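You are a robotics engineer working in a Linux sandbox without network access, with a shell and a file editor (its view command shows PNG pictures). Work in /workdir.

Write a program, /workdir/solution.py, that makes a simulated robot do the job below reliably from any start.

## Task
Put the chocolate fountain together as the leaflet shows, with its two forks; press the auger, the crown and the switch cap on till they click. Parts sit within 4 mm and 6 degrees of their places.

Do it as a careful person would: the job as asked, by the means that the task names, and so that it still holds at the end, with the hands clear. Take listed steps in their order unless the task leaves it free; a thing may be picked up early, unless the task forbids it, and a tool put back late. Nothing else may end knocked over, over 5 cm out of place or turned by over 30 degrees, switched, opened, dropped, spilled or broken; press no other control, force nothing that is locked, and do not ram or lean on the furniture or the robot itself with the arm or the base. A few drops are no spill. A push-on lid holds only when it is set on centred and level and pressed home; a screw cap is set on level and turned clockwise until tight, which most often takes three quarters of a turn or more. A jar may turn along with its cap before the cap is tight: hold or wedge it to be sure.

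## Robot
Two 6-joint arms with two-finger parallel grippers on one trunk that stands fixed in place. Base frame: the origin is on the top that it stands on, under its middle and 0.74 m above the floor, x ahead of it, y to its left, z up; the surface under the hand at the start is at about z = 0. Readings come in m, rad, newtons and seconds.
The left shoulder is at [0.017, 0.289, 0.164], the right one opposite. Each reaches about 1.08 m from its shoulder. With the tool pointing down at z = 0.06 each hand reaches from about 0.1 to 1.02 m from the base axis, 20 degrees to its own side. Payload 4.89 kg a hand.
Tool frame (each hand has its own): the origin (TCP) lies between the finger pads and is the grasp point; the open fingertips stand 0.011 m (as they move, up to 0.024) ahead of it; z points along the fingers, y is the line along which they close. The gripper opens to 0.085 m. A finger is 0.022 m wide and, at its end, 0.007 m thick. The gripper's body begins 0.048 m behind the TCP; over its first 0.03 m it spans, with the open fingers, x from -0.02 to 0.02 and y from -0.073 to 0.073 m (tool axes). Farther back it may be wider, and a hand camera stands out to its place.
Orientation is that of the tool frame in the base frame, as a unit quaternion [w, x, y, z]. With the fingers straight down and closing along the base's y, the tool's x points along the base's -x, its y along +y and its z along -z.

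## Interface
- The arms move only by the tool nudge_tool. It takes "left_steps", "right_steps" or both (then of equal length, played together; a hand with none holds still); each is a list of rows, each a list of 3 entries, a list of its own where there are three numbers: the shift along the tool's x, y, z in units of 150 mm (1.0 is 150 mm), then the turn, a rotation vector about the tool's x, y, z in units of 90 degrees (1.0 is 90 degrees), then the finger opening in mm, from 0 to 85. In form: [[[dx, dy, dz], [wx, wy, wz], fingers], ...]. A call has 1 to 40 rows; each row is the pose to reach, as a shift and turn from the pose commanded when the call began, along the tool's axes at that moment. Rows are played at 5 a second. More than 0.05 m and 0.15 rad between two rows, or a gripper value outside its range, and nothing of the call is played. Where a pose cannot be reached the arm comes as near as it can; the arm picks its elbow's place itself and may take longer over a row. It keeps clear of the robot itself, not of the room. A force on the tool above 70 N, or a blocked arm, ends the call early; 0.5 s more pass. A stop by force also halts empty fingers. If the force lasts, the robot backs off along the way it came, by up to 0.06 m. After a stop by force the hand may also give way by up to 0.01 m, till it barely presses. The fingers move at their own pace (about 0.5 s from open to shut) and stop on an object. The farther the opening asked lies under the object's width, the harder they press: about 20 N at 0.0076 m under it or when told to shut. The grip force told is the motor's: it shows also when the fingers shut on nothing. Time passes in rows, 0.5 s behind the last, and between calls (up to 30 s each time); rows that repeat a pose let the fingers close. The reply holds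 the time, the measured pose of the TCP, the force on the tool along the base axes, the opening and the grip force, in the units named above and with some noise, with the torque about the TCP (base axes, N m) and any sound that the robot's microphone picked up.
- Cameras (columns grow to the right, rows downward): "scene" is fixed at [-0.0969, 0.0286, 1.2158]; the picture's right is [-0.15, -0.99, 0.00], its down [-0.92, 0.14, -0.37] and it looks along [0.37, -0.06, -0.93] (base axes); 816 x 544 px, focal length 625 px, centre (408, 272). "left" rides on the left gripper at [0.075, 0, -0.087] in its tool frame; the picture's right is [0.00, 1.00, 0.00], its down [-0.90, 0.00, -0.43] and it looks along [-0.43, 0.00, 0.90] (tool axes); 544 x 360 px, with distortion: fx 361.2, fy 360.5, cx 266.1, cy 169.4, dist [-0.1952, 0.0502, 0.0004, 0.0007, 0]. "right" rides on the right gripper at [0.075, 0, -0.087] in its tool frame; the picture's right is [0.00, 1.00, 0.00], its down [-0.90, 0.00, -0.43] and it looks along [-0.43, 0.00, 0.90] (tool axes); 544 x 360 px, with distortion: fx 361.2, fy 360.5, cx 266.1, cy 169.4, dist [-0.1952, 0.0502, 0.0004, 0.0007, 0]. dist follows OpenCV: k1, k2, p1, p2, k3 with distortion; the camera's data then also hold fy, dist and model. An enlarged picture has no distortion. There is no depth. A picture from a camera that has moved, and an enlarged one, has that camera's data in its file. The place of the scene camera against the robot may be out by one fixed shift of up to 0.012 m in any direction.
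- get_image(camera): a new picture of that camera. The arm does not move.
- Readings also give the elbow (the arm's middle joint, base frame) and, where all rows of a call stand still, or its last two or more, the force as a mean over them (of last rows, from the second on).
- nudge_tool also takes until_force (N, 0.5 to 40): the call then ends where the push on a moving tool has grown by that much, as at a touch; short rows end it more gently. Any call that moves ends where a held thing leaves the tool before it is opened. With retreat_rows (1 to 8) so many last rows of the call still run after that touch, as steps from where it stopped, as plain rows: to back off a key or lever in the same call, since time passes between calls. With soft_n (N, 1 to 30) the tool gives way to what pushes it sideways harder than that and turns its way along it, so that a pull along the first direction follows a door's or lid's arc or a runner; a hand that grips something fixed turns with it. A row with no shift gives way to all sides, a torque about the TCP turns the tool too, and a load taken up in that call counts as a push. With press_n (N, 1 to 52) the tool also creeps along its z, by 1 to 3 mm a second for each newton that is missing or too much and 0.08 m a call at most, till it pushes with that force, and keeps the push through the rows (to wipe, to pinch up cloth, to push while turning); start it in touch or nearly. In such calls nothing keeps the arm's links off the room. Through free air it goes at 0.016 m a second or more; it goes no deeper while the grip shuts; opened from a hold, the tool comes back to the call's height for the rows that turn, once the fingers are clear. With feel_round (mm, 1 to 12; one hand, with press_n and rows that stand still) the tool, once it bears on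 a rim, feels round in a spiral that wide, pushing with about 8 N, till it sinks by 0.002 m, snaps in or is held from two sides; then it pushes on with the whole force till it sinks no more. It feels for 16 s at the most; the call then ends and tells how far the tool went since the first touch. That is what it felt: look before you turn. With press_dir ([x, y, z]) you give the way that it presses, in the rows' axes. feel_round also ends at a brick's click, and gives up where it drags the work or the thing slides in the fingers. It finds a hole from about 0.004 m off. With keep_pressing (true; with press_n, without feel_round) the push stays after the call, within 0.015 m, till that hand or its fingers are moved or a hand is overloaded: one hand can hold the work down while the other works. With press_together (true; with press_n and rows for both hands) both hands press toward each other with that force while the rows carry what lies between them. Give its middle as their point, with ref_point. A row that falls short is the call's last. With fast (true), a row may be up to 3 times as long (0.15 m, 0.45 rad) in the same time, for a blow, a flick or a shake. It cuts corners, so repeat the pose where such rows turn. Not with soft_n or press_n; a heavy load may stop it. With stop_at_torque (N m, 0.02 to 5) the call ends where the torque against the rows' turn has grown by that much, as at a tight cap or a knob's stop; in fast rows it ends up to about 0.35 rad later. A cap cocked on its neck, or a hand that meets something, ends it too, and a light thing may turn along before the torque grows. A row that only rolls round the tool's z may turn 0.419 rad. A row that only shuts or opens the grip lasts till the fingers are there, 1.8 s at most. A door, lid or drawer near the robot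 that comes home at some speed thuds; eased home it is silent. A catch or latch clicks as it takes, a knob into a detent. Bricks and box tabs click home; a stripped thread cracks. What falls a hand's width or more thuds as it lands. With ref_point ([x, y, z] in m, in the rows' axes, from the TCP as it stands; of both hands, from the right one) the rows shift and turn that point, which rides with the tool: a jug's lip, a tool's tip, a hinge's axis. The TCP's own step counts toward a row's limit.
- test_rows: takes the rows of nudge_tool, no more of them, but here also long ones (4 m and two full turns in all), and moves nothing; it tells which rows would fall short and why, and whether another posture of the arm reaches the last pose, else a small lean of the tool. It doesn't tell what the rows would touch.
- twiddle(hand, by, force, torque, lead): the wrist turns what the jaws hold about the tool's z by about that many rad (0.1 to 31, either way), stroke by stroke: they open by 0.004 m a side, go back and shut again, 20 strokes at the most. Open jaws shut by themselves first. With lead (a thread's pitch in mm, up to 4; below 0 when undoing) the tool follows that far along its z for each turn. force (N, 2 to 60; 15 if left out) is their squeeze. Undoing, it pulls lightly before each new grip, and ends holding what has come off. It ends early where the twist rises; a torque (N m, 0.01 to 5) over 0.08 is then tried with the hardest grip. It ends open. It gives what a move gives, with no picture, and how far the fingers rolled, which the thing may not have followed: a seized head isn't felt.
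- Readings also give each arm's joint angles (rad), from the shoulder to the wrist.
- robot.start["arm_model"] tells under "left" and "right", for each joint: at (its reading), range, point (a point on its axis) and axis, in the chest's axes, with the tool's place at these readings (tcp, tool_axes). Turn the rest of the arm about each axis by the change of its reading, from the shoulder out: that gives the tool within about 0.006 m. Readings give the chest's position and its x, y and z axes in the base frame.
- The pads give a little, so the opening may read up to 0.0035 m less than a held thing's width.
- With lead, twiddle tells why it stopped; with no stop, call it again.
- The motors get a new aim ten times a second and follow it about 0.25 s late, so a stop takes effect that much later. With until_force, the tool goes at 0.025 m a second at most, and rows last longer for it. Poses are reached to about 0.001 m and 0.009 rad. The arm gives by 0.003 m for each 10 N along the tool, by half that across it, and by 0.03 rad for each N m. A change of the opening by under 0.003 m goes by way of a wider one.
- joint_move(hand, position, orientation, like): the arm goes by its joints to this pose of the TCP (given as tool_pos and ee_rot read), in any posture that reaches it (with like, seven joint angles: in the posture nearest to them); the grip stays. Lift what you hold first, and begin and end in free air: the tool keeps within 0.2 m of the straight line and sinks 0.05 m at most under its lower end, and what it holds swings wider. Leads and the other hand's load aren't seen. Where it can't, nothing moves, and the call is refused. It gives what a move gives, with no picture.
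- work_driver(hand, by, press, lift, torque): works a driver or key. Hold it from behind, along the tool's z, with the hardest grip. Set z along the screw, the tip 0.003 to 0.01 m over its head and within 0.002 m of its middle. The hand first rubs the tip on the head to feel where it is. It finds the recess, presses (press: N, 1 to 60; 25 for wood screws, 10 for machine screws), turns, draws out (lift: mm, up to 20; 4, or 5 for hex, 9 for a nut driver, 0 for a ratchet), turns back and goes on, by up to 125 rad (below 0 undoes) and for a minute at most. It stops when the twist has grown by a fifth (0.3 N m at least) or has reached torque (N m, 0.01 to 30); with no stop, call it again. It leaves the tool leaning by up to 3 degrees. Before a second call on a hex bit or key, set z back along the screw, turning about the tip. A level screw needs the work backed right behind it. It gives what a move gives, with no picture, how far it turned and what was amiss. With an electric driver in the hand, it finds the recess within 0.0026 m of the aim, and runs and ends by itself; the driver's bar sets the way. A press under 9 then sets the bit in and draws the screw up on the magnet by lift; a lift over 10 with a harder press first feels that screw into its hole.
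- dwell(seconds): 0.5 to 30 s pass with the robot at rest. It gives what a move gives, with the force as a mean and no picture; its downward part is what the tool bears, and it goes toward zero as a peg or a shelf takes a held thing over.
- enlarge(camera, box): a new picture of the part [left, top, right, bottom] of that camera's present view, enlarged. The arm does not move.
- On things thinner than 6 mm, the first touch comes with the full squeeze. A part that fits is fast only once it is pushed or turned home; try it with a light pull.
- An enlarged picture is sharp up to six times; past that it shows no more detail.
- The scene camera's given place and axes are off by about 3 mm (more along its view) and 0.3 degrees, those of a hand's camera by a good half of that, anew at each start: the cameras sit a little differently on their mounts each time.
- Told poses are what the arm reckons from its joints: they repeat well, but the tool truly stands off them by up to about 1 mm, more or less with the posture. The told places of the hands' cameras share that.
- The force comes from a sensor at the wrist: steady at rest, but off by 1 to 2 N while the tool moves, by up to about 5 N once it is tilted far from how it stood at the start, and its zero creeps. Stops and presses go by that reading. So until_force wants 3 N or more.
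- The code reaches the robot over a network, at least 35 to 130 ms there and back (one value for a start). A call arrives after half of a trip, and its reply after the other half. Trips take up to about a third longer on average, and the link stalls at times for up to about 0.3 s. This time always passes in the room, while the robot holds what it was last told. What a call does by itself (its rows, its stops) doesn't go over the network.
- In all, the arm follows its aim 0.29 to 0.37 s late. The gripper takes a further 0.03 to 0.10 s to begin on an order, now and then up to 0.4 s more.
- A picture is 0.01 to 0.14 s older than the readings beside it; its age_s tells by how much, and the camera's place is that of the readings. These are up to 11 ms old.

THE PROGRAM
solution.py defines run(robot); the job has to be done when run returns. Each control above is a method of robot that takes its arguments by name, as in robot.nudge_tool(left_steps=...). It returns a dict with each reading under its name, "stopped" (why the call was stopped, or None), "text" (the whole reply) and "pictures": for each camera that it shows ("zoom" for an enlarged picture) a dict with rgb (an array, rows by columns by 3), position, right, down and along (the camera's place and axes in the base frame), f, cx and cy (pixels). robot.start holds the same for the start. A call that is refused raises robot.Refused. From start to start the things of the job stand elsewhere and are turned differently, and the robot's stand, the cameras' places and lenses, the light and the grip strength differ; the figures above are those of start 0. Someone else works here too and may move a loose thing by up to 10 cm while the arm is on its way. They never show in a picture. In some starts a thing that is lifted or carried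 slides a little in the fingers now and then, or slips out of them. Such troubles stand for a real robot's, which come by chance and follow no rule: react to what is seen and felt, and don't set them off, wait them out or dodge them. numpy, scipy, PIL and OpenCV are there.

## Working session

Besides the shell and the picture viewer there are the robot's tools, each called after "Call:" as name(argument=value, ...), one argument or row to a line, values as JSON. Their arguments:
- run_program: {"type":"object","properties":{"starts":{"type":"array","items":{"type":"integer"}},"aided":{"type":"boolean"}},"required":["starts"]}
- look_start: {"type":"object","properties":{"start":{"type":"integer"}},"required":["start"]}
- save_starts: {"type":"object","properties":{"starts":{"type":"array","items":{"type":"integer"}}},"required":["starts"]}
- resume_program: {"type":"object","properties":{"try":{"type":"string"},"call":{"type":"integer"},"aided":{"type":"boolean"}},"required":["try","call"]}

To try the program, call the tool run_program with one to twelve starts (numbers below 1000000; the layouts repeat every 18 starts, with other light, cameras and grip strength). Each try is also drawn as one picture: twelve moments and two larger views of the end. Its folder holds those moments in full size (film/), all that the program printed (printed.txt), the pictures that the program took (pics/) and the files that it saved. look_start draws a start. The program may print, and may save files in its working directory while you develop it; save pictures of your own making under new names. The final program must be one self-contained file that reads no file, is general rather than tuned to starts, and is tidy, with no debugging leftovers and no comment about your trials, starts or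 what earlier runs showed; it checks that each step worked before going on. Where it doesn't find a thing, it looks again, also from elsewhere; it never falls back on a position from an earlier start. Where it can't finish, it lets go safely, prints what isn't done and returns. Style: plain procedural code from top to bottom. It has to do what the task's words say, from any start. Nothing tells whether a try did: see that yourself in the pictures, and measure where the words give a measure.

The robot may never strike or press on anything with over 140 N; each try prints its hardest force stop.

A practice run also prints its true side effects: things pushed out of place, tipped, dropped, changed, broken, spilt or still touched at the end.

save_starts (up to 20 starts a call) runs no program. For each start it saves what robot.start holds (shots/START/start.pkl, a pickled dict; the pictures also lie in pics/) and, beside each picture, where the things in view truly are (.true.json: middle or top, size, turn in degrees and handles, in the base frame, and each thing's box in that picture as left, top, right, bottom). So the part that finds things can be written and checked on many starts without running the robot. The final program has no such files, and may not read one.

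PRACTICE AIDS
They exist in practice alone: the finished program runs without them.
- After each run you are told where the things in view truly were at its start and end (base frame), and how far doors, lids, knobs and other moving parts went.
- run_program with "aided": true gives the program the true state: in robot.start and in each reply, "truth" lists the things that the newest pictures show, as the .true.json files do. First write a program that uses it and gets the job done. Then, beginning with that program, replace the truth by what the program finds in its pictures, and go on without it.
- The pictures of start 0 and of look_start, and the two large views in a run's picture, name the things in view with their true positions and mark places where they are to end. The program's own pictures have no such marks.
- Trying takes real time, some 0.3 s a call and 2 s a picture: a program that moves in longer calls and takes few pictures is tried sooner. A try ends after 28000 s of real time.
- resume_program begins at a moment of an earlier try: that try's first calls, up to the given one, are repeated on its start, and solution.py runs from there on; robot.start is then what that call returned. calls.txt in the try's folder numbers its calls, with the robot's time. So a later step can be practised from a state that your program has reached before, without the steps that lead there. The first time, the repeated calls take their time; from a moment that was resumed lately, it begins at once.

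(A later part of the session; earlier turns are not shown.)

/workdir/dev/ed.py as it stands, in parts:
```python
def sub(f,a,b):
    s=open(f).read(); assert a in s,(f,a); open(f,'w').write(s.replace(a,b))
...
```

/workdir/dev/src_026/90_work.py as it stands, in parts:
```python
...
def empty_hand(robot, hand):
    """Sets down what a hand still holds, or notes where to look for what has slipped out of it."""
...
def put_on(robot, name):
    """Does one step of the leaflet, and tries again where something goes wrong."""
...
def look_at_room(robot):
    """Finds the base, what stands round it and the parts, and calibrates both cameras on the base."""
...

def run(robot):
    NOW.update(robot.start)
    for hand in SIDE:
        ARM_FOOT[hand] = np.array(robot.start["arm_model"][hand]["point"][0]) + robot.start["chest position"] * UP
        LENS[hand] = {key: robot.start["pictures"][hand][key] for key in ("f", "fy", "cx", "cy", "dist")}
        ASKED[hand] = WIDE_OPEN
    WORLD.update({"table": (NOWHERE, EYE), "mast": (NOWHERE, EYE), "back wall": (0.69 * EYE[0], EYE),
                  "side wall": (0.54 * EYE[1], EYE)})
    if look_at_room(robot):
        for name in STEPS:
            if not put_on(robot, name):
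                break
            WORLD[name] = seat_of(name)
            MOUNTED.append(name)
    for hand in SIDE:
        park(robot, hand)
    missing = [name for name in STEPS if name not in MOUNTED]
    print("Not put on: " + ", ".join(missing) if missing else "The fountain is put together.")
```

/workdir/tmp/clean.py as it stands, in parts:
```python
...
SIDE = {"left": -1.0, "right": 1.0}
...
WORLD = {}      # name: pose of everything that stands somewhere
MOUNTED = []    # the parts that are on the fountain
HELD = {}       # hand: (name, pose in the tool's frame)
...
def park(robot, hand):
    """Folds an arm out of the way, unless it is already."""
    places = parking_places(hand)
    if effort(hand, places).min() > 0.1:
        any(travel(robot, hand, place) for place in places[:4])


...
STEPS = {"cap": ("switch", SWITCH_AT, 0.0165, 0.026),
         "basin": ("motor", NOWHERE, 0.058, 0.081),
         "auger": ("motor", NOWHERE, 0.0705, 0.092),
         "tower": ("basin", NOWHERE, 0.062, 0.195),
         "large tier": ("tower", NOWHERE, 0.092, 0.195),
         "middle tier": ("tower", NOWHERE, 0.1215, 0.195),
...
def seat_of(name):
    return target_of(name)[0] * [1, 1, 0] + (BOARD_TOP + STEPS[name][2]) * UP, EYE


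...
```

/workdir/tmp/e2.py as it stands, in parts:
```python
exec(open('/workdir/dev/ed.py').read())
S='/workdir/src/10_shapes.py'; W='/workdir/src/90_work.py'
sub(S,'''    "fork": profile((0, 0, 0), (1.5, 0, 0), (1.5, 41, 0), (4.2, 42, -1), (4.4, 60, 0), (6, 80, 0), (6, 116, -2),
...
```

View /workdir/tmp/c5.png

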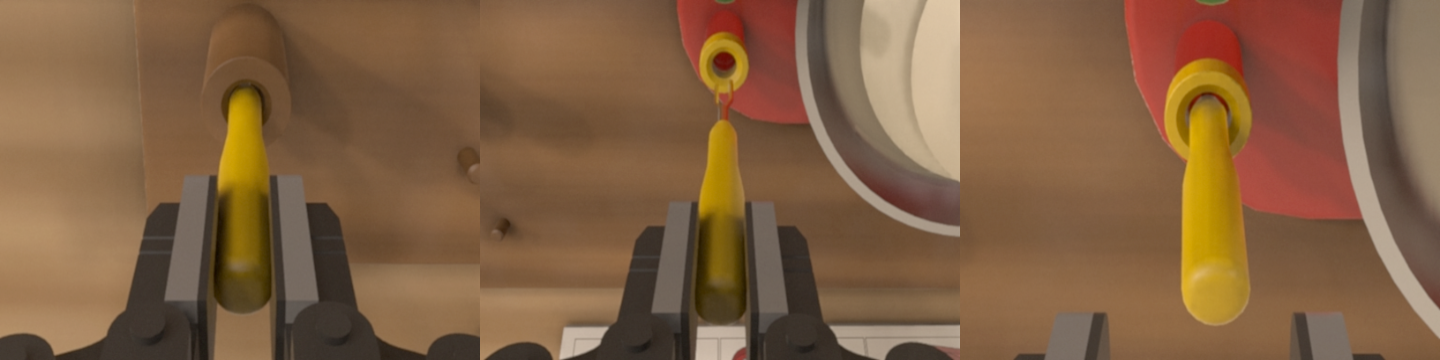

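```bash
cd /workdir && cat > tmp/e.py <<'E'
exec(open('/workdir/dev/ed.py').read())
f='/workdir/src/90_work.py'
sub(f,'''def run(robot):
''','''def assemble(robot):
    """Goes through the leaflet's steps in their order, as far as they succeed."""
    for name in STEPS:
        if not put_on(robot, name):
            return
        WORLD[name] = seat_of(name)
        MOUNTED.append(name)


def run(robot):
''')
sub(f,'''    if look_at_room(robot):
        for name in STEPS:
            if not put_on(robot, name):
                break
            WORLD[name] = seat_of(name)
            MOUNTED.append(name)
    for hand in SIDE:
        park(robot, hand)
''','''    try:
        if look_at_room(robot):
            assemble(robot)
    except (robot.Refused, ValueError) as error:
        print("Stopped early:", error)
    for hand in list(HELD):
        empty_hand(robot, hand)
    for hand in SIDE:
        park(robot, hand)
''')
E
python3 tmp/e.py; tail -32 src/90_work.py; cat src/*.py > tmp/clean.py; python3 - <<'E'
import ast,re,collections
s=open('/workdir/tmp/clean.py').read(); t=ast.parse(s)
defs=[n.name for n in t.body if isinstance(n,ast.FunctionDef)]
for n in t.body:
    if isinstance(n,ast.Assign):
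        for x in n.targets: defs+=[y.id for y in ast.walk(x) if isinstance(y,ast.Name) and isinstance(y.ctx,ast.Store)]
loads=collections.Counter(n.id for n in ast.walk(t) if isinstance(n,ast.Name) and isinstance(n.ctx,ast.Load))
print('unused',[d for d in defs if not loads[d]], 'dups',[d for d,c in collections.Counter(defs).items() if c>1])
for f in t.body:
    if isinstance(f,ast.FunctionDef):
        st={n.id for n in ast.walk(f) if isinstance(n,ast.Name) and isinstance(n.ctx,ast.Store)}|{a.arg for a in f.args.args}
        ld={n.id for n in ast.walk(f) if isinstance(n,ast.Name) and isinstance(n.ctx,ast.Load)}
        if st-ld-{'_'}: print(f.name,'unused locals',st-ld-{'_'})
        sh=st&set(defs)
        if sh: print(f.name,'shadows',sh)
print(max(map(len,s.split('\n'))), len(s.split('\n')))
E
dev/mk.sh; cp -r src dev/src_027
```

```text
            return True
    return False


def assemble(robot):
    """Goes through the leaflet's steps in their order, as far as they succeed."""
    for name in STEPS:
        if not put_on(robot, name):
            return
        WORLD[name] = seat_of(name)
        MOUNTED.append(name)


def run(robot):
    NOW.update(robot.start)
    for hand in SIDE:
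        ARM_FOOT[hand] = np.array(robot.start["arm_model"][hand]["point"][0]) + robot.start["chest position"] * UP
        LENS[hand] = {key: robot.start["pictures"][hand][key] for key in ("f", "fy", "cx", "cy", "dist")}
        ASKED[hand] = WIDE_OPEN
    WORLD.update({"table": (NOWHERE, EYE), "mast": (NOWHERE, EYE), "back wall": (0.69 * EYE[0], EYE),
                  "side wall": (0.54 * EYE[1], EYE)})
    try:
        if look_at_room(robot):
            assemble(robot)
    except (robot.Refused, ValueError) as error:
        print("Stopped early:", error)
    for hand in list(HELD):
        empty_hand(robot, hand)
    for hand in SIDE:
        park(robot, hand)
    missing = [name for name in STEPS if name not in MOUNTED]
    print("Not put on: " + ", ".join(missing) if missing else "The fountain is put together.")
unused ['run'] dups []
120 2141
```

Call:
run_program(
  starts=[152,153,154,155,156,157,158,159,160,161,166,167],
)

```text
start 152: the program ran to its end; ended at 668 s after 352 calls; force stops 0; side effects: none; picture: runs/027_start152/film.png
truly, at the start (base frame, m): fountain basin middle [0.263, 0.299, 0.032], turned 160.0 degrees; fountain tower middle [0.418, 0.262, 0.08], turned 144.0 degrees; large tier middle [0.197, -0.281, 0.031], turned -20.0 degrees; middle tier middle [0.544, 0.294, 0.025], turned -130.0 degrees; small tier middle [0.443, -0.17, 0.031], turned -90.0 degrees; dipping fork middle [0.379, -0.28, 0.075], turned -90.0 degrees; dipping fork middle [0.429, -0.34, 0.075], turned -90.0 degrees; auger middle [0.468, -0.255, 0.078], turned -90.0 degrees; fountain crown middle [0.465, 0.016, 0.027], turned -105.0 degrees; fountain leaflet middle [0.641, -0.082, 0.133], turned -89.0 degrees; fountain base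 middle [0.333, -0.01, 0.056], turned -90.0 degrees; walnut board middle [0.353, -0.01, 0.033], turned -90.0 degrees
truly, at the end (base frame, m): fountain basin middle [0.334, -0.01, 0.09], turned 160.0 degrees; fountain tower middle [0.334, -0.01, 0.142], turned 144.0 degrees; large tier middle [0.334, -0.01, 0.123], turned -20.0 degrees; middle tier middle [0.334, -0.01, 0.153], turned -160.0 degrees; small tier middle [0.334, -0.01, 0.181], turned -90.0 degrees; dipping fork middle [0.308, -0.118, 0.089], turned -91.0 degrees; dipping fork middle [0.357, -0.119, 0.089], turned -90.0 degrees; auger middle [0.333, -0.01, 0.148], turned -93.0 degrees; fountain crown middle [0.334, -0.01, 0.211], turned -104.0 degrees; switch cap middle [0.333, 0.096, 0.04], turned 3.0 degrees
The fountain is put together.

start 153: the program ran to its end; ended at 670 s after 347 calls; force stops 0; side effects: none; picture: runs/027_start153/film.png
truly, at the start (base frame, m): fountain basin middle [0.212, 0.272, 0.032], turned 179.0 degrees; fountain tower middle [0.419, 0.366, 0.08], turned -18.0 degrees; large tier middle [0.331, -0.35, 0.027], turned 81.0 degrees; middle tier middle [0.482, 0.237, 0.031], turned -91.0 degrees; small tier middle [0.471, -0.056, 0.031], turned -30.0 degrees; dipping fork middle [0.379, -0.23, 0.075], turned -90.0 degrees; dipping fork middle [0.429, -0.29, 0.075], turned -90.0 degrees; auger middle [0.468, -0.205, 0.078], turned -90.0 degrees; fountain crown middle [0.168, -0.015, 0.021], turned 84.0 degrees; switch cap middle [0.354, -0.133, 0.024], turned 97.0 degrees; fountain leaflet middle [0.649, 0.059, 0.133], turned -90.0 degrees; fountain base middle [0.333, 0.04, 0.056], turned -90.0 degrees; walnut board middle [0.353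, 0.04, 0.033], turned -90.0 degrees
truly, at the end (base frame, m): fountain basin middle [0.333, 0.04, 0.09], turned 179.0 degrees; fountain tower middle [0.333, 0.04, 0.142], turned -18.0 degrees; large tier middle [0.334, 0.041, 0.123], turned 82.0 degrees; middle tier middle [0.333, 0.04, 0.153], turned -90.0 degrees; small tier middle [0.333, 0.041, 0.181], turned -30.0 degrees; dipping fork middle [0.31, -0.067, 0.089], turned -91.0 degrees; dipping fork middle [0.358, -0.067, 0.089], turned -91.0 degrees; fountain crown middle [0.333, 0.04, 0.211], turned -131.0 degrees; switch cap middle [0.333, 0.146, 0.04], turned 97.0 degrees
The fountain is put together.

start 154: the program ran to its end; ended at 750 s after 389 calls; force stops 0; side effects: none; picture: runs/027_start154/film.png
truly, at the start (base frame, m): fountain basin middle [0.331, 0.386, 0.032], turned -126.0 degrees; fountain tower middle [0.648, 0.316, 0.02], turned 92.0 degrees; large tier middle [0.236, -0.203, 0.031], turned -34.0 degrees; middle tier middle [0.451, 0.21, 0.031], turned -90.0 degrees; small tier middle [0.503, -0.292, 0.031], turned 106.0 degrees; dipping fork middle [0.379, -0.23, 0.075], turned -90.0 degrees; dipping fork middle [0.429, -0.29, 0.075], turned -90.0 degrees; auger middle [0.468, -0.205, 0.078], turned -90.0 degrees; fountain crown middle [0.468, -0.02, 0.027], turned -90.0 degrees; switch cap middle [0.233, 0.055, 0.024], turned -62.0 degrees; fountain leaflet middle [0.64, 0.024, 0.133], turned -88.0 degrees; fountain base middle [0.333, 0.04, 0.056], turned -90.0 degrees; walnut board middle [0.353, 0.04, 0.033], turned -90.0 degrees
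truly, at the end (base frame, m): fountain basin middle [0.332, 0.04, 0.09], turned -130.0 degrees; fountain tower middle [0.333, 0.04, 0.142], turned -90.0 degrees; large tier middle [0.333, 0.04, 0.123], turned -116.0 degrees; middle tier middle [0.333, 0.04, 0.153], turned -90.0 degrees; small tier middle [0.332, 0.04, 0.181], turned 106.0 degrees; dipping fork middle [0.309, -0.069, 0.089], turned -90.0 degrees; dipping fork middle [0.357, -0.069, 0.089], turned -90.0 degrees; auger middle [0.333, 0.04, 0.148], turned -90.0 degrees; fountain crown middle [0.333, 0.04, 0.211], turned -89.0 degrees; switch cap middle [0.333, 0.146, 0.04], turned -62.0 degrees
The fountain is put together.

start 155: the program ran to its end; ended at 655 s after 359 calls; force stops 0; side effects: none; picture: runs/027_start155/film.png
truly, at the start (base frame, m): fountain basin middle [0.226, 0.265, 0.032], turned -64.0 degrees; fountain tower middle [0.451, 0.286, 0.08], turned 28.0 degrees; large tier middle [0.168, -0.107, 0.027], turned -93.0 degrees; middle tier middle [0.446, 0.177, 0.031], turned 10.0 degrees; small tier middle [0.522, -0.427, 0.025], turned 121.0 degrees; dipping fork middle [0.379, -0.33, 0.075], turned -90.0 degrees; dipping fork middle [0.429, -0.39, 0.075], turned -90.0 degrees; auger middle [0.468, -0.305, 0.078], turned -90.0 degrees; fountain crown middle [0.482, -0.082, 0.027], turned -23.0 degrees; switch cap middle [0.507, 0.032, 0.024], turned -165.0 degrees; fountain leaflet middle [0.636, -0.074, 0.133], turned -90.0 degrees; fountain base middle [0.333, -0.06, 0.056], turned -90.0 degrees; walnut board middle [0.353, -0.06, 0.033], turned -90.0 degrees
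truly, at the end (base frame, m): fountain basin middle [0.333, -0.06, 0.09], turned -63.0 degrees; fountain tower middle [0.333, -0.06, 0.142], turned 28.0 degrees; large tier middle [0.333, -0.06, 0.123], turned -93.0 degrees; middle tier middle [0.334, -0.06, 0.153], turned 10.0 degrees; small tier middle [0.334, -0.06, 0.181], turned -179.0 degrees; dipping fork middle [0.308, -0.169, 0.089], turned -90.0 degrees; dipping fork middle [0.358, -0.167, 0.089], turned -91.0 degrees; auger middle [0.333, -0.06, 0.148], turned -60.0 degrees; fountain crown middle [0.333, -0.06, 0.211], turned -24.0 degrees; switch cap middle [0.333, 0.046, 0.04], turned -165.0 degrees
The fountain is put together.

start 156: the program ran to its end; ended at 758 s after 383 calls; force stops 0; side effects: none; picture: runs/027_start156/film.png
truly, at the start (base frame, m): fountain basin middle [0.205, 0.225, 0.032], turned 95.0 degrees; fountain tower middle [0.374, 0.27, 0.08], turned -68.0 degrees; large tier middle [0.217, -0.311, 0.031], turned 150.0 degrees; middle tier middle [0.474, 0.081, 0.031], turned 10.0 degrees; small tier middle [0.514, -0.431, 0.025], turned -131.0 degrees; dipping fork middle [0.379, -0.33, 0.075], turned -90.0 degrees; dipping fork middle [0.429, -0.39, 0.075], turned -90.0 degrees; auger middle [0.468, -0.305, 0.078], turned -90.0 degrees; fountain crown middle [0.485, -0.085, 0.027], turned 5.0 degrees; switch cap middle [0.533, 0.194, 0.013], turned 90.0 degrees; fountain leaflet middle [0.64, -0.06, 0.133], turned -90.0 degrees; fountain base middle [0.333, -0.06, 0.056], turned -90.0 degrees; walnut board middle [0.353, -0.06, 0.033], turned -90.0 degrees
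truly, at the end (base frame, m): fountain basin middle [0.333, -0.06, 0.09], turned 96.0 degrees; fountain tower middle [0.332, -0.061, 0.142], turned -68.0 degrees; large tier middle [0.332, -0.061, 0.123], turned 149.0 degrees; middle tier middle [0.333, -0.061, 0.153], turned 8.0 degrees; small tier middle [0.332, -0.061, 0.181], turned -78.0 degrees; dipping fork middle [0.308, -0.168, 0.089], turned -90.0 degrees; dipping fork middle [0.358, -0.168, 0.089], turned -90.0 degrees; auger middle [0.333, -0.06, 0.148], turned -50.0 degrees; fountain crown middle [0.332, -0.061, 0.211], turned 5.0 degrees
The fountain is put together.

start 157: the program ran to its end; ended at 682 s after 364 calls; force stops 0; side effects: none; picture: runs/027_start157/film.png
truly, at the start (base frame, m): fountain basin middle [0.222, 0.206, 0.032], turned -130.0 degrees; fountain tower middle [0.501, 0.224, 0.08], turned -113.0 degrees; large tier middle [0.267, -0.356, 0.031], turned -42.0 degrees; middle tier middle [0.476, 0.036, 0.031], turned -100.0 degrees; small tier middle [0.443, -0.22, 0.031], turned -90.0 degrees; dipping fork middle [0.379, -0.33, 0.075], turned -90.0 degrees; dipping fork middle [0.43, -0.39, 0.075], turned -90.0 degrees; auger middle [0.468, -0.305, 0.078], turned -90.0 degrees; fountain crown middle [0.465, -0.098, 0.027], turned 12.0 degrees; switch cap middle [0.42, -0.339, 0.024], turned 75.0 degrees; fountain leaflet middle [0.642, -0.044, 0.133], turned -89.0 degrees; fountain base middle [0.333, -0.06, 0.056], turned -90.0 degrees; walnut board middle [0.353, -0.06, 0.033], turned -90.0 degrees
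truly, at the end (base frame, m): fountain basin middle [0.333, -0.06, 0.09], turned -131.0 degrees; fountain tower middle [0.333, -0.059, 0.142], turned -113.0 degrees; large tier middle [0.333, -0.06, 0.123], turned -122.0 degrees; middle tier middle [0.334, -0.059, 0.153], turned -100.0 degrees; small tier middle [0.333, -0.06, 0.181], turned -90.0 degrees; dipping fork middle [0.31, -0.167, 0.089], turned -90.0 degrees; dipping fork middle [0.359, -0.168, 0.089], turned -91.0 degrees; auger middle [0.333, -0.06, 0.148], turned -38.0 degrees; fountain crown middle [0.333, -0.059, 0.211], turned 11.0 degrees; switch cap middle [0.333, 0.046, 0.04], turned 75.0 degrees
The fountain is put together.

start 158: the program ran to its end; ended at 647 s after 340 calls; force stops 0; side effects: none; picture: runs/027_start158/film.png
truly, at the start (base frame, m): fountain basin middle [0.181, 0.243, 0.032], turned -69.0 degrees; fountain tower middle [0.395, 0.33, 0.08], turned -103.0 degrees; large tier middle [0.125, -0.188, 0.028], turned -4.0 degrees; middle tier middle [0.401, 0.16, 0.031], turned -90.0 degrees; small tier middle [0.393, -0.17, 0.031], turned -90.0 degrees; dipping fork middle [0.329, -0.28, 0.075], turned -90.0 degrees; dipping fork middle [0.379, -0.34, 0.075], turned -90.0 degrees; auger middle [0.418, -0.255, 0.078], turned -90.0 degrees; fountain crown middle [0.13, -0.054, 0.02], turned -118.0 degrees; switch cap middle [0.442, 0.255, 0.024], turned 84.0 degrees; fountain leaflet middle [0.589, -0.032, 0.133], turned -94.0 degrees; fountain base middle [0.283, -0.01, 0.056], turned -90.0 degrees; walnut board middle [0.303, -0.01, 0.033], turned -90.0 degrees
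truly, at the end (base frame, m): fountain basin middle [0.283, -0.01, 0.09], turned -70.0 degrees; fountain tower middle [0.283, -0.01, 0.142], turned -102.0 degrees; large tier middle [0.283, -0.009, 0.123], turned -4.0 degrees; middle tier middle [0.284, -0.009, 0.153], turned -90.0 degrees; small tier middle [0.283, -0.01, 0.181], turned -90.0 degrees; dipping fork middle [0.26, -0.118, 0.089], turned -90.0 degrees; dipping fork middle [0.309, -0.118, 0.089], turned -91.0 degrees; fountain crown middle [0.283, -0.01, 0.211], turned -124.0 degrees; switch cap middle [0.283, 0.096, 0.04], turned 84.0 degrees
The fountain is put together.

start 159: the program ran to its end; ended at 769 s after 376 calls; force stops 0; side effects: none; picture: runs/027_start159/film.png
truly, at the start (base frame, m): fountain basin middle [0.243, 0.323, 0.032], turned -157.0 degrees; fountain tower middle [0.494, 0.336, 0.08], turned -52.0 degrees; large tier middle [0.271, -0.251, 0.031], turned 26.0 degrees; middle tier middle [0.451, 0.21, 0.031], turned -90.0 degrees; small tier middle [0.483, -0.125, 0.031], turned 171.0 degrees; dipping fork middle [0.379, -0.23, 0.075], turned -90.0 degrees; dipping fork middle [0.429, -0.29, 0.075], turned -90.0 degrees; auger middle [0.468, -0.205, 0.078], turned -90.0 degrees; fountain crown middle [0.474, 0.103, 0.027], turned 96.0 degrees; switch cap middle [0.135, 0.053, 0.013], turned -134.0 degrees; fountain leaflet middle [0.645, 0.027, 0.133], turned -89.0 degrees
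truly, at the end (base frame, m): fountain basin middle [0.332, 0.04, 0.09], turned -157.0 degrees; fountain tower middle [0.332, 0.04, 0.142], turned -101.0 degrees; large tier middle [0.333, 0.039, 0.123], turned -54.0 degrees; middle tier middle [0.332, 0.039, 0.153], turned -90.0 degrees; small tier middle [0.333, 0.039, 0.181], turned 171.0 degrees; dipping fork middle [0.31, -0.068, 0.089], turned -91.0 degrees; dipping fork middle [0.357, -0.067, 0.089], turned -90.0 degrees; auger middle [0.333, 0.04, 0.148], turned -90.0 degrees; fountain crown middle [0.332, 0.04, 0.211], turned 96.0 degrees; switch cap middle [0.333, 0.146, 0.04], turned -156.0 degrees
The fountain is put together.

start 160: the program ran to its end; ended at 1168 s after 574 calls; force stops 0; side effects: none; picture: runs/027_start160/film.png
truly, at the start (base frame, m): fountain basin middle [0.309, 0.384, 0.032], turned -98.0 degrees; fountain tower middle [0.477, 0.408, 0.08], turned -115.0 degrees; middle tier middle [0.451, 0.21, 0.031], turned -90.0 degrees; small tier middle [0.467, -0.369, 0.016], turned 108.0 degrees; dipping fork middle [0.379, -0.23, 0.075], turned -90.0 degrees; dipping fork middle [0.429, -0.29, 0.075], turned -90.0 degrees; auger middle [0.468, -0.205, 0.078], turned -90.0 degrees; fountain crown middle [0.491, -0.275, 0.027], turned 77.0 degrees; switch cap middle [0.354, -0.179, 0.024], turned 10.0 degrees; fountain leaflet middle [0.645, 0.057, 0.133], turned -90.0 degrees; fountain base middle [0.333, 0.04, 0.056], turned -90.0 degrees; walnut board middle [0.353, 0.04, 0.033], turned -90.0 degrees
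truly, at the end (base frame, m): fountain basin middle [0.332, 0.04, 0.09], turned -98.0 degrees; fountain tower middle [0.332, 0.04, 0.142], turned -170.0 degrees; large tier middle [0.332, 0.04, 0.123], turned 145.0 degrees; middle tier middle [0.333, 0.04, 0.153], turned -90.0 degrees; small tier middle [0.332, 0.04, 0.181], turned 108.0 degrees; dipping fork middle [0.309, -0.067, 0.089], turned 23.0 degrees; dipping fork middle [0.359, -0.067, 0.089], turned -90.0 degrees; auger middle [0.333, 0.04, 0.148], turned -90.0 degrees; fountain crown middle [0.332, 0.04, 0.211], turned 76.0 degrees; switch cap middle [0.333, 0.146, 0.04], turned 6.0 degrees
The fountain is put together.

start 161: the program ran to its end; ended at 688 s after 361 calls; force stops 0; side effects: none; picture: runs/027_start161/film.png
truly, at the start (base frame, m): fountain basin middle [0.243, 0.276, 0.032], turned 18.0 degrees; fountain tower middle [0.537, 0.264, 0.065], turned 75.0 degrees; middle tier middle [0.451, 0.153, 0.031], turned 110.0 degrees; small tier middle [0.443, -0.22, 0.031], turned -90.0 degrees; dipping fork middle [0.379, -0.33, 0.075], turned -90.0 degrees; dipping fork middle [0.43, -0.39, 0.075], turned -90.0 degrees; auger middle [0.468, -0.305, 0.078], turned -90.0 degrees; fountain crown middle [0.369, -0.403, 0.027], turned -78.0 degrees; switch cap middle [0.176, -0.029, 0.009], turned 105.0 degrees; fountain leaflet middle [0.638, -0.135, 0.133], turned -93.0 degrees; fountain base middle [0.333, -0.06, 0.056], turned -90.0 degrees; walnut board middle [0.353, -0.06, 0.033], turned -90.0 degrees
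truly, at the end (base frame, m): fountain basin middle [0.333, -0.06, 0.09], turned 18.0 degrees; fountain tower middle [0.333, -0.06, 0.142], turned 75.0 degrees; large tier middle [0.333, -0.06, 0.123], turned -119.0 degrees; middle tier middle [0.334, -0.06, 0.153], turned 110.0 degrees; small tier middle [0.333, -0.06, 0.181], turned -90.0 degrees; dipping fork middle [0.31, -0.167, 0.089], turned -90.0 degrees; dipping fork middle [0.358, -0.168, 0.089], turned -89.0 degrees; auger middle [0.333, -0.06, 0.148], turned -49.0 degrees; fountain crown middle [0.333, -0.06, 0.211], turned -13.0 degrees; switch cap middle [0.333, 0.046, 0.04], turned -112.0 degrees
The fountain is put together.

start 166: the program ran to its end; ended at 753 s after 395 calls; force stops 0; side effects: none; picture: runs/027_start166/film.png
truly, at the start (base frame, m): fountain basin middle [0.246, 0.367, 0.032], turned 164.0 degrees; fountain tower middle [0.443, 0.581, 0.02], turned 175.0 degrees; large tier middle [0.273, -0.207, 0.031], turned 46.0 degrees; middle tier middle [0.451, 0.26, 0.031], turned -90.0 degrees; small tier middle [0.556, -0.187, 0.016], turned 100.0 degrees; dipping fork middle [0.379, -0.18, 0.075], turned -90.0 degrees; dipping fork middle [0.429, -0.24, 0.075], turned -90.0 degrees; auger middle [0.468, -0.155, 0.078], turned -90.0 degrees; fountain crown middle [0.482, 0.086, 0.027], turned 63.0 degrees; switch cap middle [0.203, 0.067, 0.024], turned 83.0 degrees; fountain leaflet middle [0.637, 0.088, 0.133], turned -89.0 degrees; fountain base middle [0.333, 0.09, 0.056], turned -90.0 degrees; walnut board middle [0.353, 0.09, 0.033], turned -90.0 degrees
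truly, at the end (base frame, m): fountain basin middle [0.333, 0.09, 0.09], turned -146.0 degrees; fountain tower middle [0.334, 0.09, 0.142], turned 22.0 degrees; large tier middle [0.334, 0.09, 0.123], turned 46.0 degrees; middle tier middle [0.334, 0.091, 0.153], turned -90.0 degrees; small tier middle [0.334, 0.09, 0.181], turned 99.0 degrees; dipping fork middle [0.31, -0.018, 0.089], turned -91.0 degrees; dipping fork middle [0.357, -0.017, 0.089], turned -90.0 degrees; fountain crown middle [0.334, 0.09, 0.211], turned 63.0 degrees; switch cap middle [0.333, 0.196, 0.04], turned 86.0 degrees; fountain base middle [0.333, 0.09, 0.056], turned -90.0 degrees
The fountain is put together.

start 167: the program ran to its end; ended at 933 s after 439 calls; force stops 0; side effects: none; picture: runs/027_start167/film.png
truly, at the start (base frame, m): fountain basin middle [0.25, 0.357, 0.032], turned -120.0 degrees; fountain tower middle [-0.002, 0.176, 0.02], turned -91.0 degrees; large tier middle [0.123, 0.051, 0.027], turned -102.0 degrees; middle tier middle [0.502, 0.327, 0.024], turned -87.0 degrees; small tier middle [0.268, -0.298, 0.031], turned -90.0 degrees; dipping fork middle [0.329, -0.23, 0.075], turned -90.0 degrees; dipping fork middle [0.379, -0.29, 0.075], turned -90.0 degrees; auger middle [0.418, -0.205, 0.078], turned -90.0 degrees; fountain crown middle [0.443, -0.009, 0.027], turned 142.0 degrees; switch cap middle [0.414, 0.144, 0.024], turned 113.0 degrees; fountain leaflet middle [0.597, 0.023, 0.133], turned -91.0 degrees; fountain base middle [0.283, 0.04, 0.056], turned -90.0 degrees; walnut board middle [0.303, 0.04, 0.033], turned -90.0 degrees
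truly, at the end (base frame, m): fountain basin middle [0.283, 0.04, 0.09], turned -70.0 degrees; fountain tower middle [0.283, 0.039, 0.142], turned 122.0 degrees; large tier middle [0.284, 0.04, 0.123], turned -102.0 degrees; middle tier middle [0.283, 0.04, 0.153], turned -136.0 degrees; small tier middle [0.283, 0.039, 0.181], turned -90.0 degrees; dipping fork middle [0.261, -0.068, 0.089], turned -91.0 degrees; dipping fork middle [0.306, -0.068, 0.089], turned -90.0 degrees; auger middle [0.283, 0.04, 0.148], turned -90.0 degrees; fountain crown middle [0.283, 0.039, 0.211], turned 142.0 degrees; switch cap middle [0.283, 0.146, 0.04], turned 113.0 degrees
The fountain is put together.
```

```bash
cd /workdir && ls && ls dev && diff -r src dev/src_027 && echo same; ls -d */ ; python3 dev/sum.py 027 | grep -v "until_force': 6" | cut -c1-200 | head -120
```

```text
dev
pics
runs
shots
solution.py
src
start0
tmp
doubt.py
drop.py
drop2.py
e1.py
e2.py
e3.py
e4.py
e5.py
e6.py
ed.py
griptest.py
hook.py
kin.py
lib0.py
margin.py
mc.py
meas.py
meas2.py
meas3.py
mk.sh
mont.py
off.py
only.py
pieces.py
probe.py
prof.py
seatstat.py
show.py
src_013
src_015
src_017
src_020
src_026
src_027
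sum.py
t1.py
t2.py
t3.py
t4.py
t5.py
tr.py
same
dev/
pics/
runs/
shots/
src/
start0/
tmp/
--- 027_start152
 352  668 cpu 113 s
--- 027_start153
 275  529  examine #53 left crown True mid [168.7 -14.6  21.2] t75.0: r0.38 q0.69 t74, r0.38 q0.69 t74, r0.20 q0.30 t146, r0.14 q0.22 t72, r0.17 q0.30 t118, r0.15 q0.27 t76, r0.41 q0.70 t74, r0.41 q0.
 275  529  next_plan #54 crown: crown left -1.1 tilt -80 goal None 
 347  670 cpu 121 s
--- 027_start154
 156  296  examine #25 left tower True mid [646.5 315.5  20.3] t95.0: r0.26 q0.31 t89, r0.47 q0.61 t95, r0.46 q0.65 t95, r0.26 q0.31 t89, r0.21 q0.24 t90, r0.25 q0.32 t89, r0.47 q0.64 t95, r0.47 q0.64
 156  296  next_plan #26 tower: tower left -0.2 tilt -100 goal [227.5 316.8  41. ] t95.0 (9s)
 166  318     > {} [331.  311.5 100.8] F [ 0.  -1.7 -0.3] o22.4 heard: thud / stopped in row 16 (left hand): the held thing left the tool; the commanded pose is now the measured one
 166  322    travel  FAILED left stopped in row 16 (left hand): the held thing left the tool; the commanded pose is now the measured one 
 166  322   carry #29 FAILED 
 166  322  set_down  False [227.5 316.8  41. ] t95.0 
 168  327  empty_hand  EMPTY left 
 177  337  find_base_again #30 [331.5  39.5  15. ] t0.0 base q0.49 d[0.4 0.3 0. ] (5s)
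 190  360  look_round #31 tower ['0.46 [465.3 312.4  34.9] t95.0', '0.24 [472.2 308.4  37.3] t95.4', '0.21 [436.7 311.4  38.6] t93.3', '0.20 [463.  314.8  36.3] t95.2'] 
 204  385  examine #32 left tower True mid [465.5 312.6  35.3] t95.0: r0.49 q0.65 t95, r0.49 q0.65 t95, r0.49 q0.65 t95, r0.49 q0.65 t95, r0.18 q0.26 t95, r0.15 q0.28 t93, r0.46 q0.64 t95, r0.46 q0.64
 216  413  seat_seen #37 seat [331.5  39.5  77. ] t0.0 off [0. 0. 0.] basin q0.00 d[0. 0. 0.] | basin q0.00 d[0. 0. 0.] 
 389  750 cpu 134 s
--- 027_start155
 236  453  take #48 small tier False open 50.4/38.4 F0 small tier q0.78 d[0.2 0.3 1.1] | small tier q0.18 d[ 0.6  0.1 -1.4] | small tier q0.04 d[ 0.7 -0.3  0. ] 
 242  462  examine #49 right small tier False mid [ 522.9 -427.2   25.4] t13.4: r-0.01 q0.04 t17, r0.07 q0.07 t114, r0.06 q0.07 t107, r0.05 q0.06 t113, r0.05 q0.06 t113, r0.01 q0.03 t120 
 251  474  look_round #50 small tier ['0.72 [ 559.  -493.8   15.6] t0.0', '0.52 [ 557.  -491.7   23.9] t6.7', '0.34 [ 557.5 -493.5   25.5] t15.5', '0.25 [ 561.3 -494.9   20.3] t154.7'] (3s)
 359  655 cpu 125 s
--- 027_start156
  79  179  examine #4 left cap True mid [533.4 193.8  13. ] t90.0: r0.44 q0.70 t93, r0.44 q0.70 t93, r0.45 q0.76 t87, r0.39 q0.41 t74, r0.40 q0.45 t47, r0.44 q0.70 t93, r0.43 q0.73 t87, r0.46 q0.65 t9
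  79  179  next_plan #5 cap: cap right -1.6 tilt 90 goal [499. 245.  28.] t90.0 (17s)
  96  237   bear_down  4N left 7.5 at [0.1 0.2] F [-0.3 -0.1  1.3] stop [] 
 100  246  set_down  True [499. 245.  28.] t90.0 
 114  265  examine #9 right cap True mid [492.1 241.9  28. ] t90.0: r0.52 q0.79 t85, r0.47 q0.62 t96, r0.45 q0.56 t65, r0.42 q0.51 t78, r0.38 q0.44 t69, r0.47 q0.62 t96, r0.51 q0.75 t85, r0.51 q0.75 t
 114  265  next_plan #10 cap: cap right -1.2 tilt 60 goal None 
 130  295  insert  True off [-0.3 -0.2 -1.4]  pokes 1
 152  332  check_grip #20 True grip [-20.5  -0.4  31. ] ty40.6 tx-0.1 basin q0.33 d[ 0.5 -0.  -1.3] | basin q0.70 d[ 0.1 -0.1 -0. ] | basin q0.70 d[ 0.2 -0.1 -0. ] best basin q0.71 d[ 0.8 -0.4 -1.3] 
 383  758 cpu 150 s
--- 027_start157
  71  144  next_plan #5 cap: auger right -0.2 tilt 0 goal [ 113.8 -161.     0. ] t0.0 (10s)
  77  162  next_plan #7 cap: auger right -0.2 tilt 0 goal [ 113.8 -161.     0. ] t0.0 (10s)
  92  196   bear_down  4N left 9.0 at [ 0.2 -0.7] F [ 0.1 -1.   0.5] stop [] 
  94  200  set_down  True [ 113.8 -161.     0. ] t0.0 
 121  251  insert  True off [ 0.1  0.  -1.2]  pokes 1
 364  682 cpu 127 s
--- 027_start158
 269  518  examine #53 left crown True mid [130.6 -53.1  19.9] t34.7: r0.61 q0.84 t35, r0.61 q0.84 t35, r0.33 q0.34 t154, r0.32 q0.29 t158, r0.34 q0.38 t156, r0.62 q0.83 t35, r0.62 q0.83 t35, r0.31 q0
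 269  518  next_plan #54 crown: crown left -0.7 tilt 60 goal None 
 340  647 cpu 115 s
--- 027_start159
  78  165  examine #4 right cap True mid [133.8  53.9  13. ] t90.0: r0.53 q0.83 t85, r0.53 q0.83 t85, r0.44 q0.60 t95, r0.53 q0.83 t85, r0.33 q0.33 t54, r0.44 q0.67 t95, r0.50 q0.83 t85, r0.50 q0.83 t
  78  165  next_plan #5 cap: cap left -2.0 tilt -40 goal [393.6 387.1  28. ] t90.0 (22s)
  95  220   bear_down  4N left 3.4 at [-1.   0.1] F [ 0.9 -0.6  1.1] stop [] 
  99  228  set_down  True [393.6 387.1  28. ] t90.0 
 117  258  examine #9 right cap True mid [393.2 379.6  28. ] t90.0: r0.57 q0.83 t85, r0.57 q0.83 t85, r0.47 q0.64 t97, r0.51 q0.59 t57, r0.44 q0.62 t46, r0.47 q0.64 t97, r0.59 q0.82 t85, r0.59 q0.82 t
 117  258  next_plan #10 cap: cap right -1.5 tilt 60 goal None (33s)
 376  769 cpu 185 s
--- 027_start160
 283  535    > {'until_force': 20} [333.1  40.3 231.2] F [-2.  -1.8 19. ] o49.0 heard: snap
 283  538   bear_down  20N left -4.2 at [-0.4 -0.9] F [-2.  -1.8 19. ] NOSTOP ['heard: snap'] 
 304  572    > {} [312.5 -72.6 214.1] F [ 0.  -0.6  0.2] o0.0 heard: thud, thud / stopped in row 9 (left hand): the held thing left the tool; the commanded pose is now the measured one
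 304  574   travel  FAILED left stopped in row 9 (left hand): the held thing left the tool; the commanded pose is now the measured one 
 304  574  carry #64 FAILED 
 306  577  empty_hand  EMPTY left 
 315  588  find_base_again #65 [332.4  39.6  15. ] t0.0 base q0.60 d[-0.1 -0.   0. ] (4s)
 321  599  examine #66 left green fork False mid [308.8 -68.1  87.7] t0.0: r0.11 q0.37 t1 
 332  616  look_round #67 green fork ['0.55 [ 305.3 -131.5   19.6] t88.3', '0.42 [ 273.  -108.5   20.9] t92.1', '0.28 [ 288.9 -120.1   20.8] t89.3', '0.24 [ 306.4 -132.6   19.7] t89.7'] 
 344  637  examine #68 right green fork True mid [ 306.5 -131.5   21. ] t90.0: r0.58 q0.77 t88, r0.58 q0.77 t88, r0.58 q0.77 t88, r0.59 q0.78 t88, r0.10 q0.25 t97, r0.13 q0.29 t90, r0.65 q0.77 t90, r0
 344  637  next_plan #69 green fork: green fork right -3.0 tilt 90 goal [249.8 361.3  20.9] t90.0 (29s)
 352  680  take #70 green fork False open 20.7/9.0 F0 green fork q0.32 d[ 0.4 -0.1 -2.4] | green fork q0.29 d[-0.9 -1.3 -1.2] | green fork q0.76 d[-0.1  0.   0. ] 
 382  711  survey #71  
 394  729  examine #72 right green fork True mid [ 314.3 -122.2   21. ] t90.0: r0.66 q0.75 t88, r0.66 q0.75 t88, r0.66 q0.75 t88, r0.66 q0.75 t88, r0.05 q0.36 t4, r0.14 q0.34 t90, r0.62 q0.78 t88, r0.
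 394  729  next_plan #73 green fork: green fork right -3.1 tilt -90 goal [249.8 361.3  20.9] t90.0 (25s)
 400  765   > {} [ 320.1 -124.8   48.8] F [-0.4  0.5  1.8] o0.0 stopped in row 3 (right hand): the held thing left the tool; the commanded pose is now the measured one
 402  769  take #74 green fork False open 20.7/9.0 F0 green fork q0.23 d[-0.  -0.9  0.1] | green fork q0.29 d[-0.6 -0.1  0.2] | green fork q0.70 d[-0.6  0.3  0. ] 
 414  786  examine #75 right green fork True mid [ 308.8 -128.8   21. ] t90.0: r0.63 q0.75 t90, r0.63 q0.74 t90, r0.63 q0.75 t90, r0.62 q0.75 t90, r0.28 q0.34 t89, r0.08 q0.33 t90, r0.60 q0.75 t90, r0
 414  786  next_plan #76 green fork: green fork right -4.0 tilt -100 goal [ 548.2 -259.4    5.9] t90.0 (30s)
 422  836  take #77 green fork False open 22.8/11.4 F0 green fork q0.25 d[ 0.8  0.7 -1.2] | green fork q0.33 d[0.3 0.8 0. ] | green fork q0.71 d[0.1 0.2 0. ] 
 434  853  examine #78 right green fork True mid [ 317.2 -118.5   20.9] t90.0: r0.38 q0.45 t87, r0.62 q0.80 t89, r0.62 q0.80 t89, r0.62 q0.79 t88, r0.08 q0.24 t1, r0.14 q0.26 t87, r0.62 q0.81 t88, r0.
 434  853  next_plan #79 green fork: green fork right -4.4 tilt 90 goal [ 650.1 -301.6    5.9] t90.0 (26s)
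 442  893  take #80 green fork False open 20.7/9.0 F0 green fork q0.29 d[0.2 0.2 0.6] | green fork q0.30 d[-1.   0.3  0.3] | green fork q0.74 d[-0.1 -0.   0. ] 
 472  924  survey #81  
 484  942  examine #82 right green fork True mid [ 312.3 -125.2   20.9] t90.0: r0.67 q0.77 t90, r0.53 q0.68 t87, r0.28 q0.26 t90, r0.60 q0.72 t89, r0.14 q0.40 t1, r0.21 q0.36 t97, r0.64 q0.79 t90, r0.
 484  942  next_plan #83 green fork: green fork left -4.5 tilt 120 goal [471.7 298.8  20.9] t90.0 (27s)
 501 1004   bear_down  4N left 6.1 at [0.4 0.1] F [ 1.3 -0.8 -0.4] stop ['heard: snap', 'heard: thud, thud'] 
 505 1012  set_down  True [471.7 298.8  20.9] t90.0 
 522 1048  examine #87 right green fork True mid [412.6 298.7  20.9] t90.0: r0.60 q0.78 t88, r0.60 q0.79 t88, r0.60 q0.78 t88, r0.60 q0.79 t88, r0.15 q0.37 t87, r0.62 q0.79 t88, r0.62 q0.79 t88, r0.62
 522 1048  next_plan #88 green fork: green fork right -2.8 tilt 90 goal None (23s)
 533 1092  seat_seen #92 seat [308.6 -68.1  28. ] t0.0 off [0. 0. 0.] sleeve q0.00 d[0. 0. 0.] | sleeve q0.00 d[0. 0. 0.] 
 538 1099   bear_down  4N left 47.5 at [ 0.1 -0.3] F [1.1 0.5 2.2] stop [] 
 540 1106   poke_round  from 47.5 to 2.5 by [0. 0. 0.] free [1.2 0.5 0. ] 
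 540 1106  insert  True off [ 0.4 -0.   2.6]  pokes 2
 564 1148  check_grip #98 True grip [ -2.2   0.3 118.5] ty2.0 tx-0.2 yellow fork q0.75 d[ 1.5 -1.   0.5] | yellow fork q0.84 d[ 0.4 -0.3  0.1] | yellow fork q0.86 d[ 0.2 -0.1  0. ] best yellow fork q0
 574 1168 cpu 306 s
--- 027_start161
  86  188  check_grip #8 True grip [-1.  -0.7 25.7] ty0.5 tx0.2 cap q0.33 d[0.5 0.2 1.5] | cap q0.83 d[-0.3 -0.1  0.2] | cap q0.44 d[0.1 0.2 1. ] best cap q0.77 d[-0.1 -1.5 -0.5] 
 267  524  take #55 crown False open 62.0/50.0 F0 crown q0.25 d[0.2 0.3 0.5] | crown q0.23 d[ 0.1 -0.1 -0.1] | crown q0.09 d[ 0.1 -0.1  0. ] 
 273  534  examine #56 left crown False mid [ 369.4 -403.3   26.5] t0.0: r0.01 q0.09 t1, r0.17 q0.20 t80, r0.07 q0.12 t76, r0.03 q0.12 t87, r0.07 q0.13 t109, r0.20 q0.22 t83 
 282  548  look_round #57 crown ['0.70 [ 346.3 -357.3   26.4] t0.0', '0.36 [ 347.  -357.3   25.6] t180.0', '0.34 [ 343.4 -360.1   37.3] t150.7', '0.34 [ 342.8 -356.    38.9] t149.4'] 
 361  688 cpu 120 s
--- 027_start166
  73  146  take #6 cap False open 38.0/26.0 F0 cap q0.49 d[-0.2 -0.3 -0.3] | cap q0.55 d[ 0.  -0.2  0.4] | cap q0.20 d[-0.1 -0.   0. ] 
  79  153  examine #7 right cap False mid [202.5  68.4  23.5] t0.0: r0.01 q0.20 t3 
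  90  169  look_round #8 cap ['0.57 [239.4  34.5  22.8] t0.0', '0.44 [239.5  34.6  22. ] t180.0', '0.39 [240.3  35.   23.7] t38.7', '0.39 [238.6  35.5  24.1] t52.2'] 
 182  328  examine #30 left tower True mid [442.9 582.1  20.3] t95.0: r0.47 q0.65 t95, r0.47 q0.65 t95, r0.47 q0.65 t95, r0.21 q0.23 t90, r0.18 q0.24 t96, r0.20 q0.23 t96, r0.50 q0.64 t95, r0.50 q0.64
 182  328  next_plan #31 tower: tower left -0.6 tilt -100 goal [266.3 323.   41. ] t95.0 (9s)
 197  363   bear_down  4N left 7.5 at [-0.7  0.1] F [0.1 1.  0.4] stop ['heard: snap'] 
 201  372  set_down  True [266.3 323.   41. ] t95.0 
 213  392  examine #35 left tower True mid [308.8 371.8  35.3] t95.0: r0.49 q0.61 t95, r0.49 q0.61 t95, r0.49 q0.61 t95, r0.19 q0.26 t97, r0.16 q0.22 t92, r0.15 q0.20 t97, r0.50 q0.61 t95, r0.50 q0.61
 231  446  insert  True off [-0.1 -0.7 -0.8]  pokes 1
 395  753 cpu 139 s
--- 027_start167
 160  303   travel  FAILED right None (4s)
 160  303   travel  FAILED right None (3s)
 160  303   travel  FAILED right None (3s)
 172  342  examine #25 right tower True mid [ -2.  175.9  20.3] t95.0: r0.24 q0.27 t85, r0.41 q0.63 t95, r0.20 q0.21 t88, r0.19 q0.22 t85, r0.14 q0.19 t89, r0.20 q0.21 t88, r0.39 q0.61 t95, r0.39 q0.6
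 172  342  next_plan #26 tower: tower right -0.9 tilt 100 goal [ 606.  -322.2   26. ] t95.0 (48s)
 172  342   travel  FAILED right None 
 172  342   travel  FAILED right None 
 172  342  take #27 tower False open 85.1/34.5 F0 tower q0.61 d[ 0.1  0.2 -0.1] | tower q0.21 d[ 0.   0.8 -1.2] | tower q0.16 d[-0.6 -0.2 -1.1] (3s)
 186  404   travel  FAILED right None (4s)
 186  404   travel  FAILED right None (3s)
 186  404   travel  FAILED right None 
 186  404   travel  FAILED right None (3s)
```

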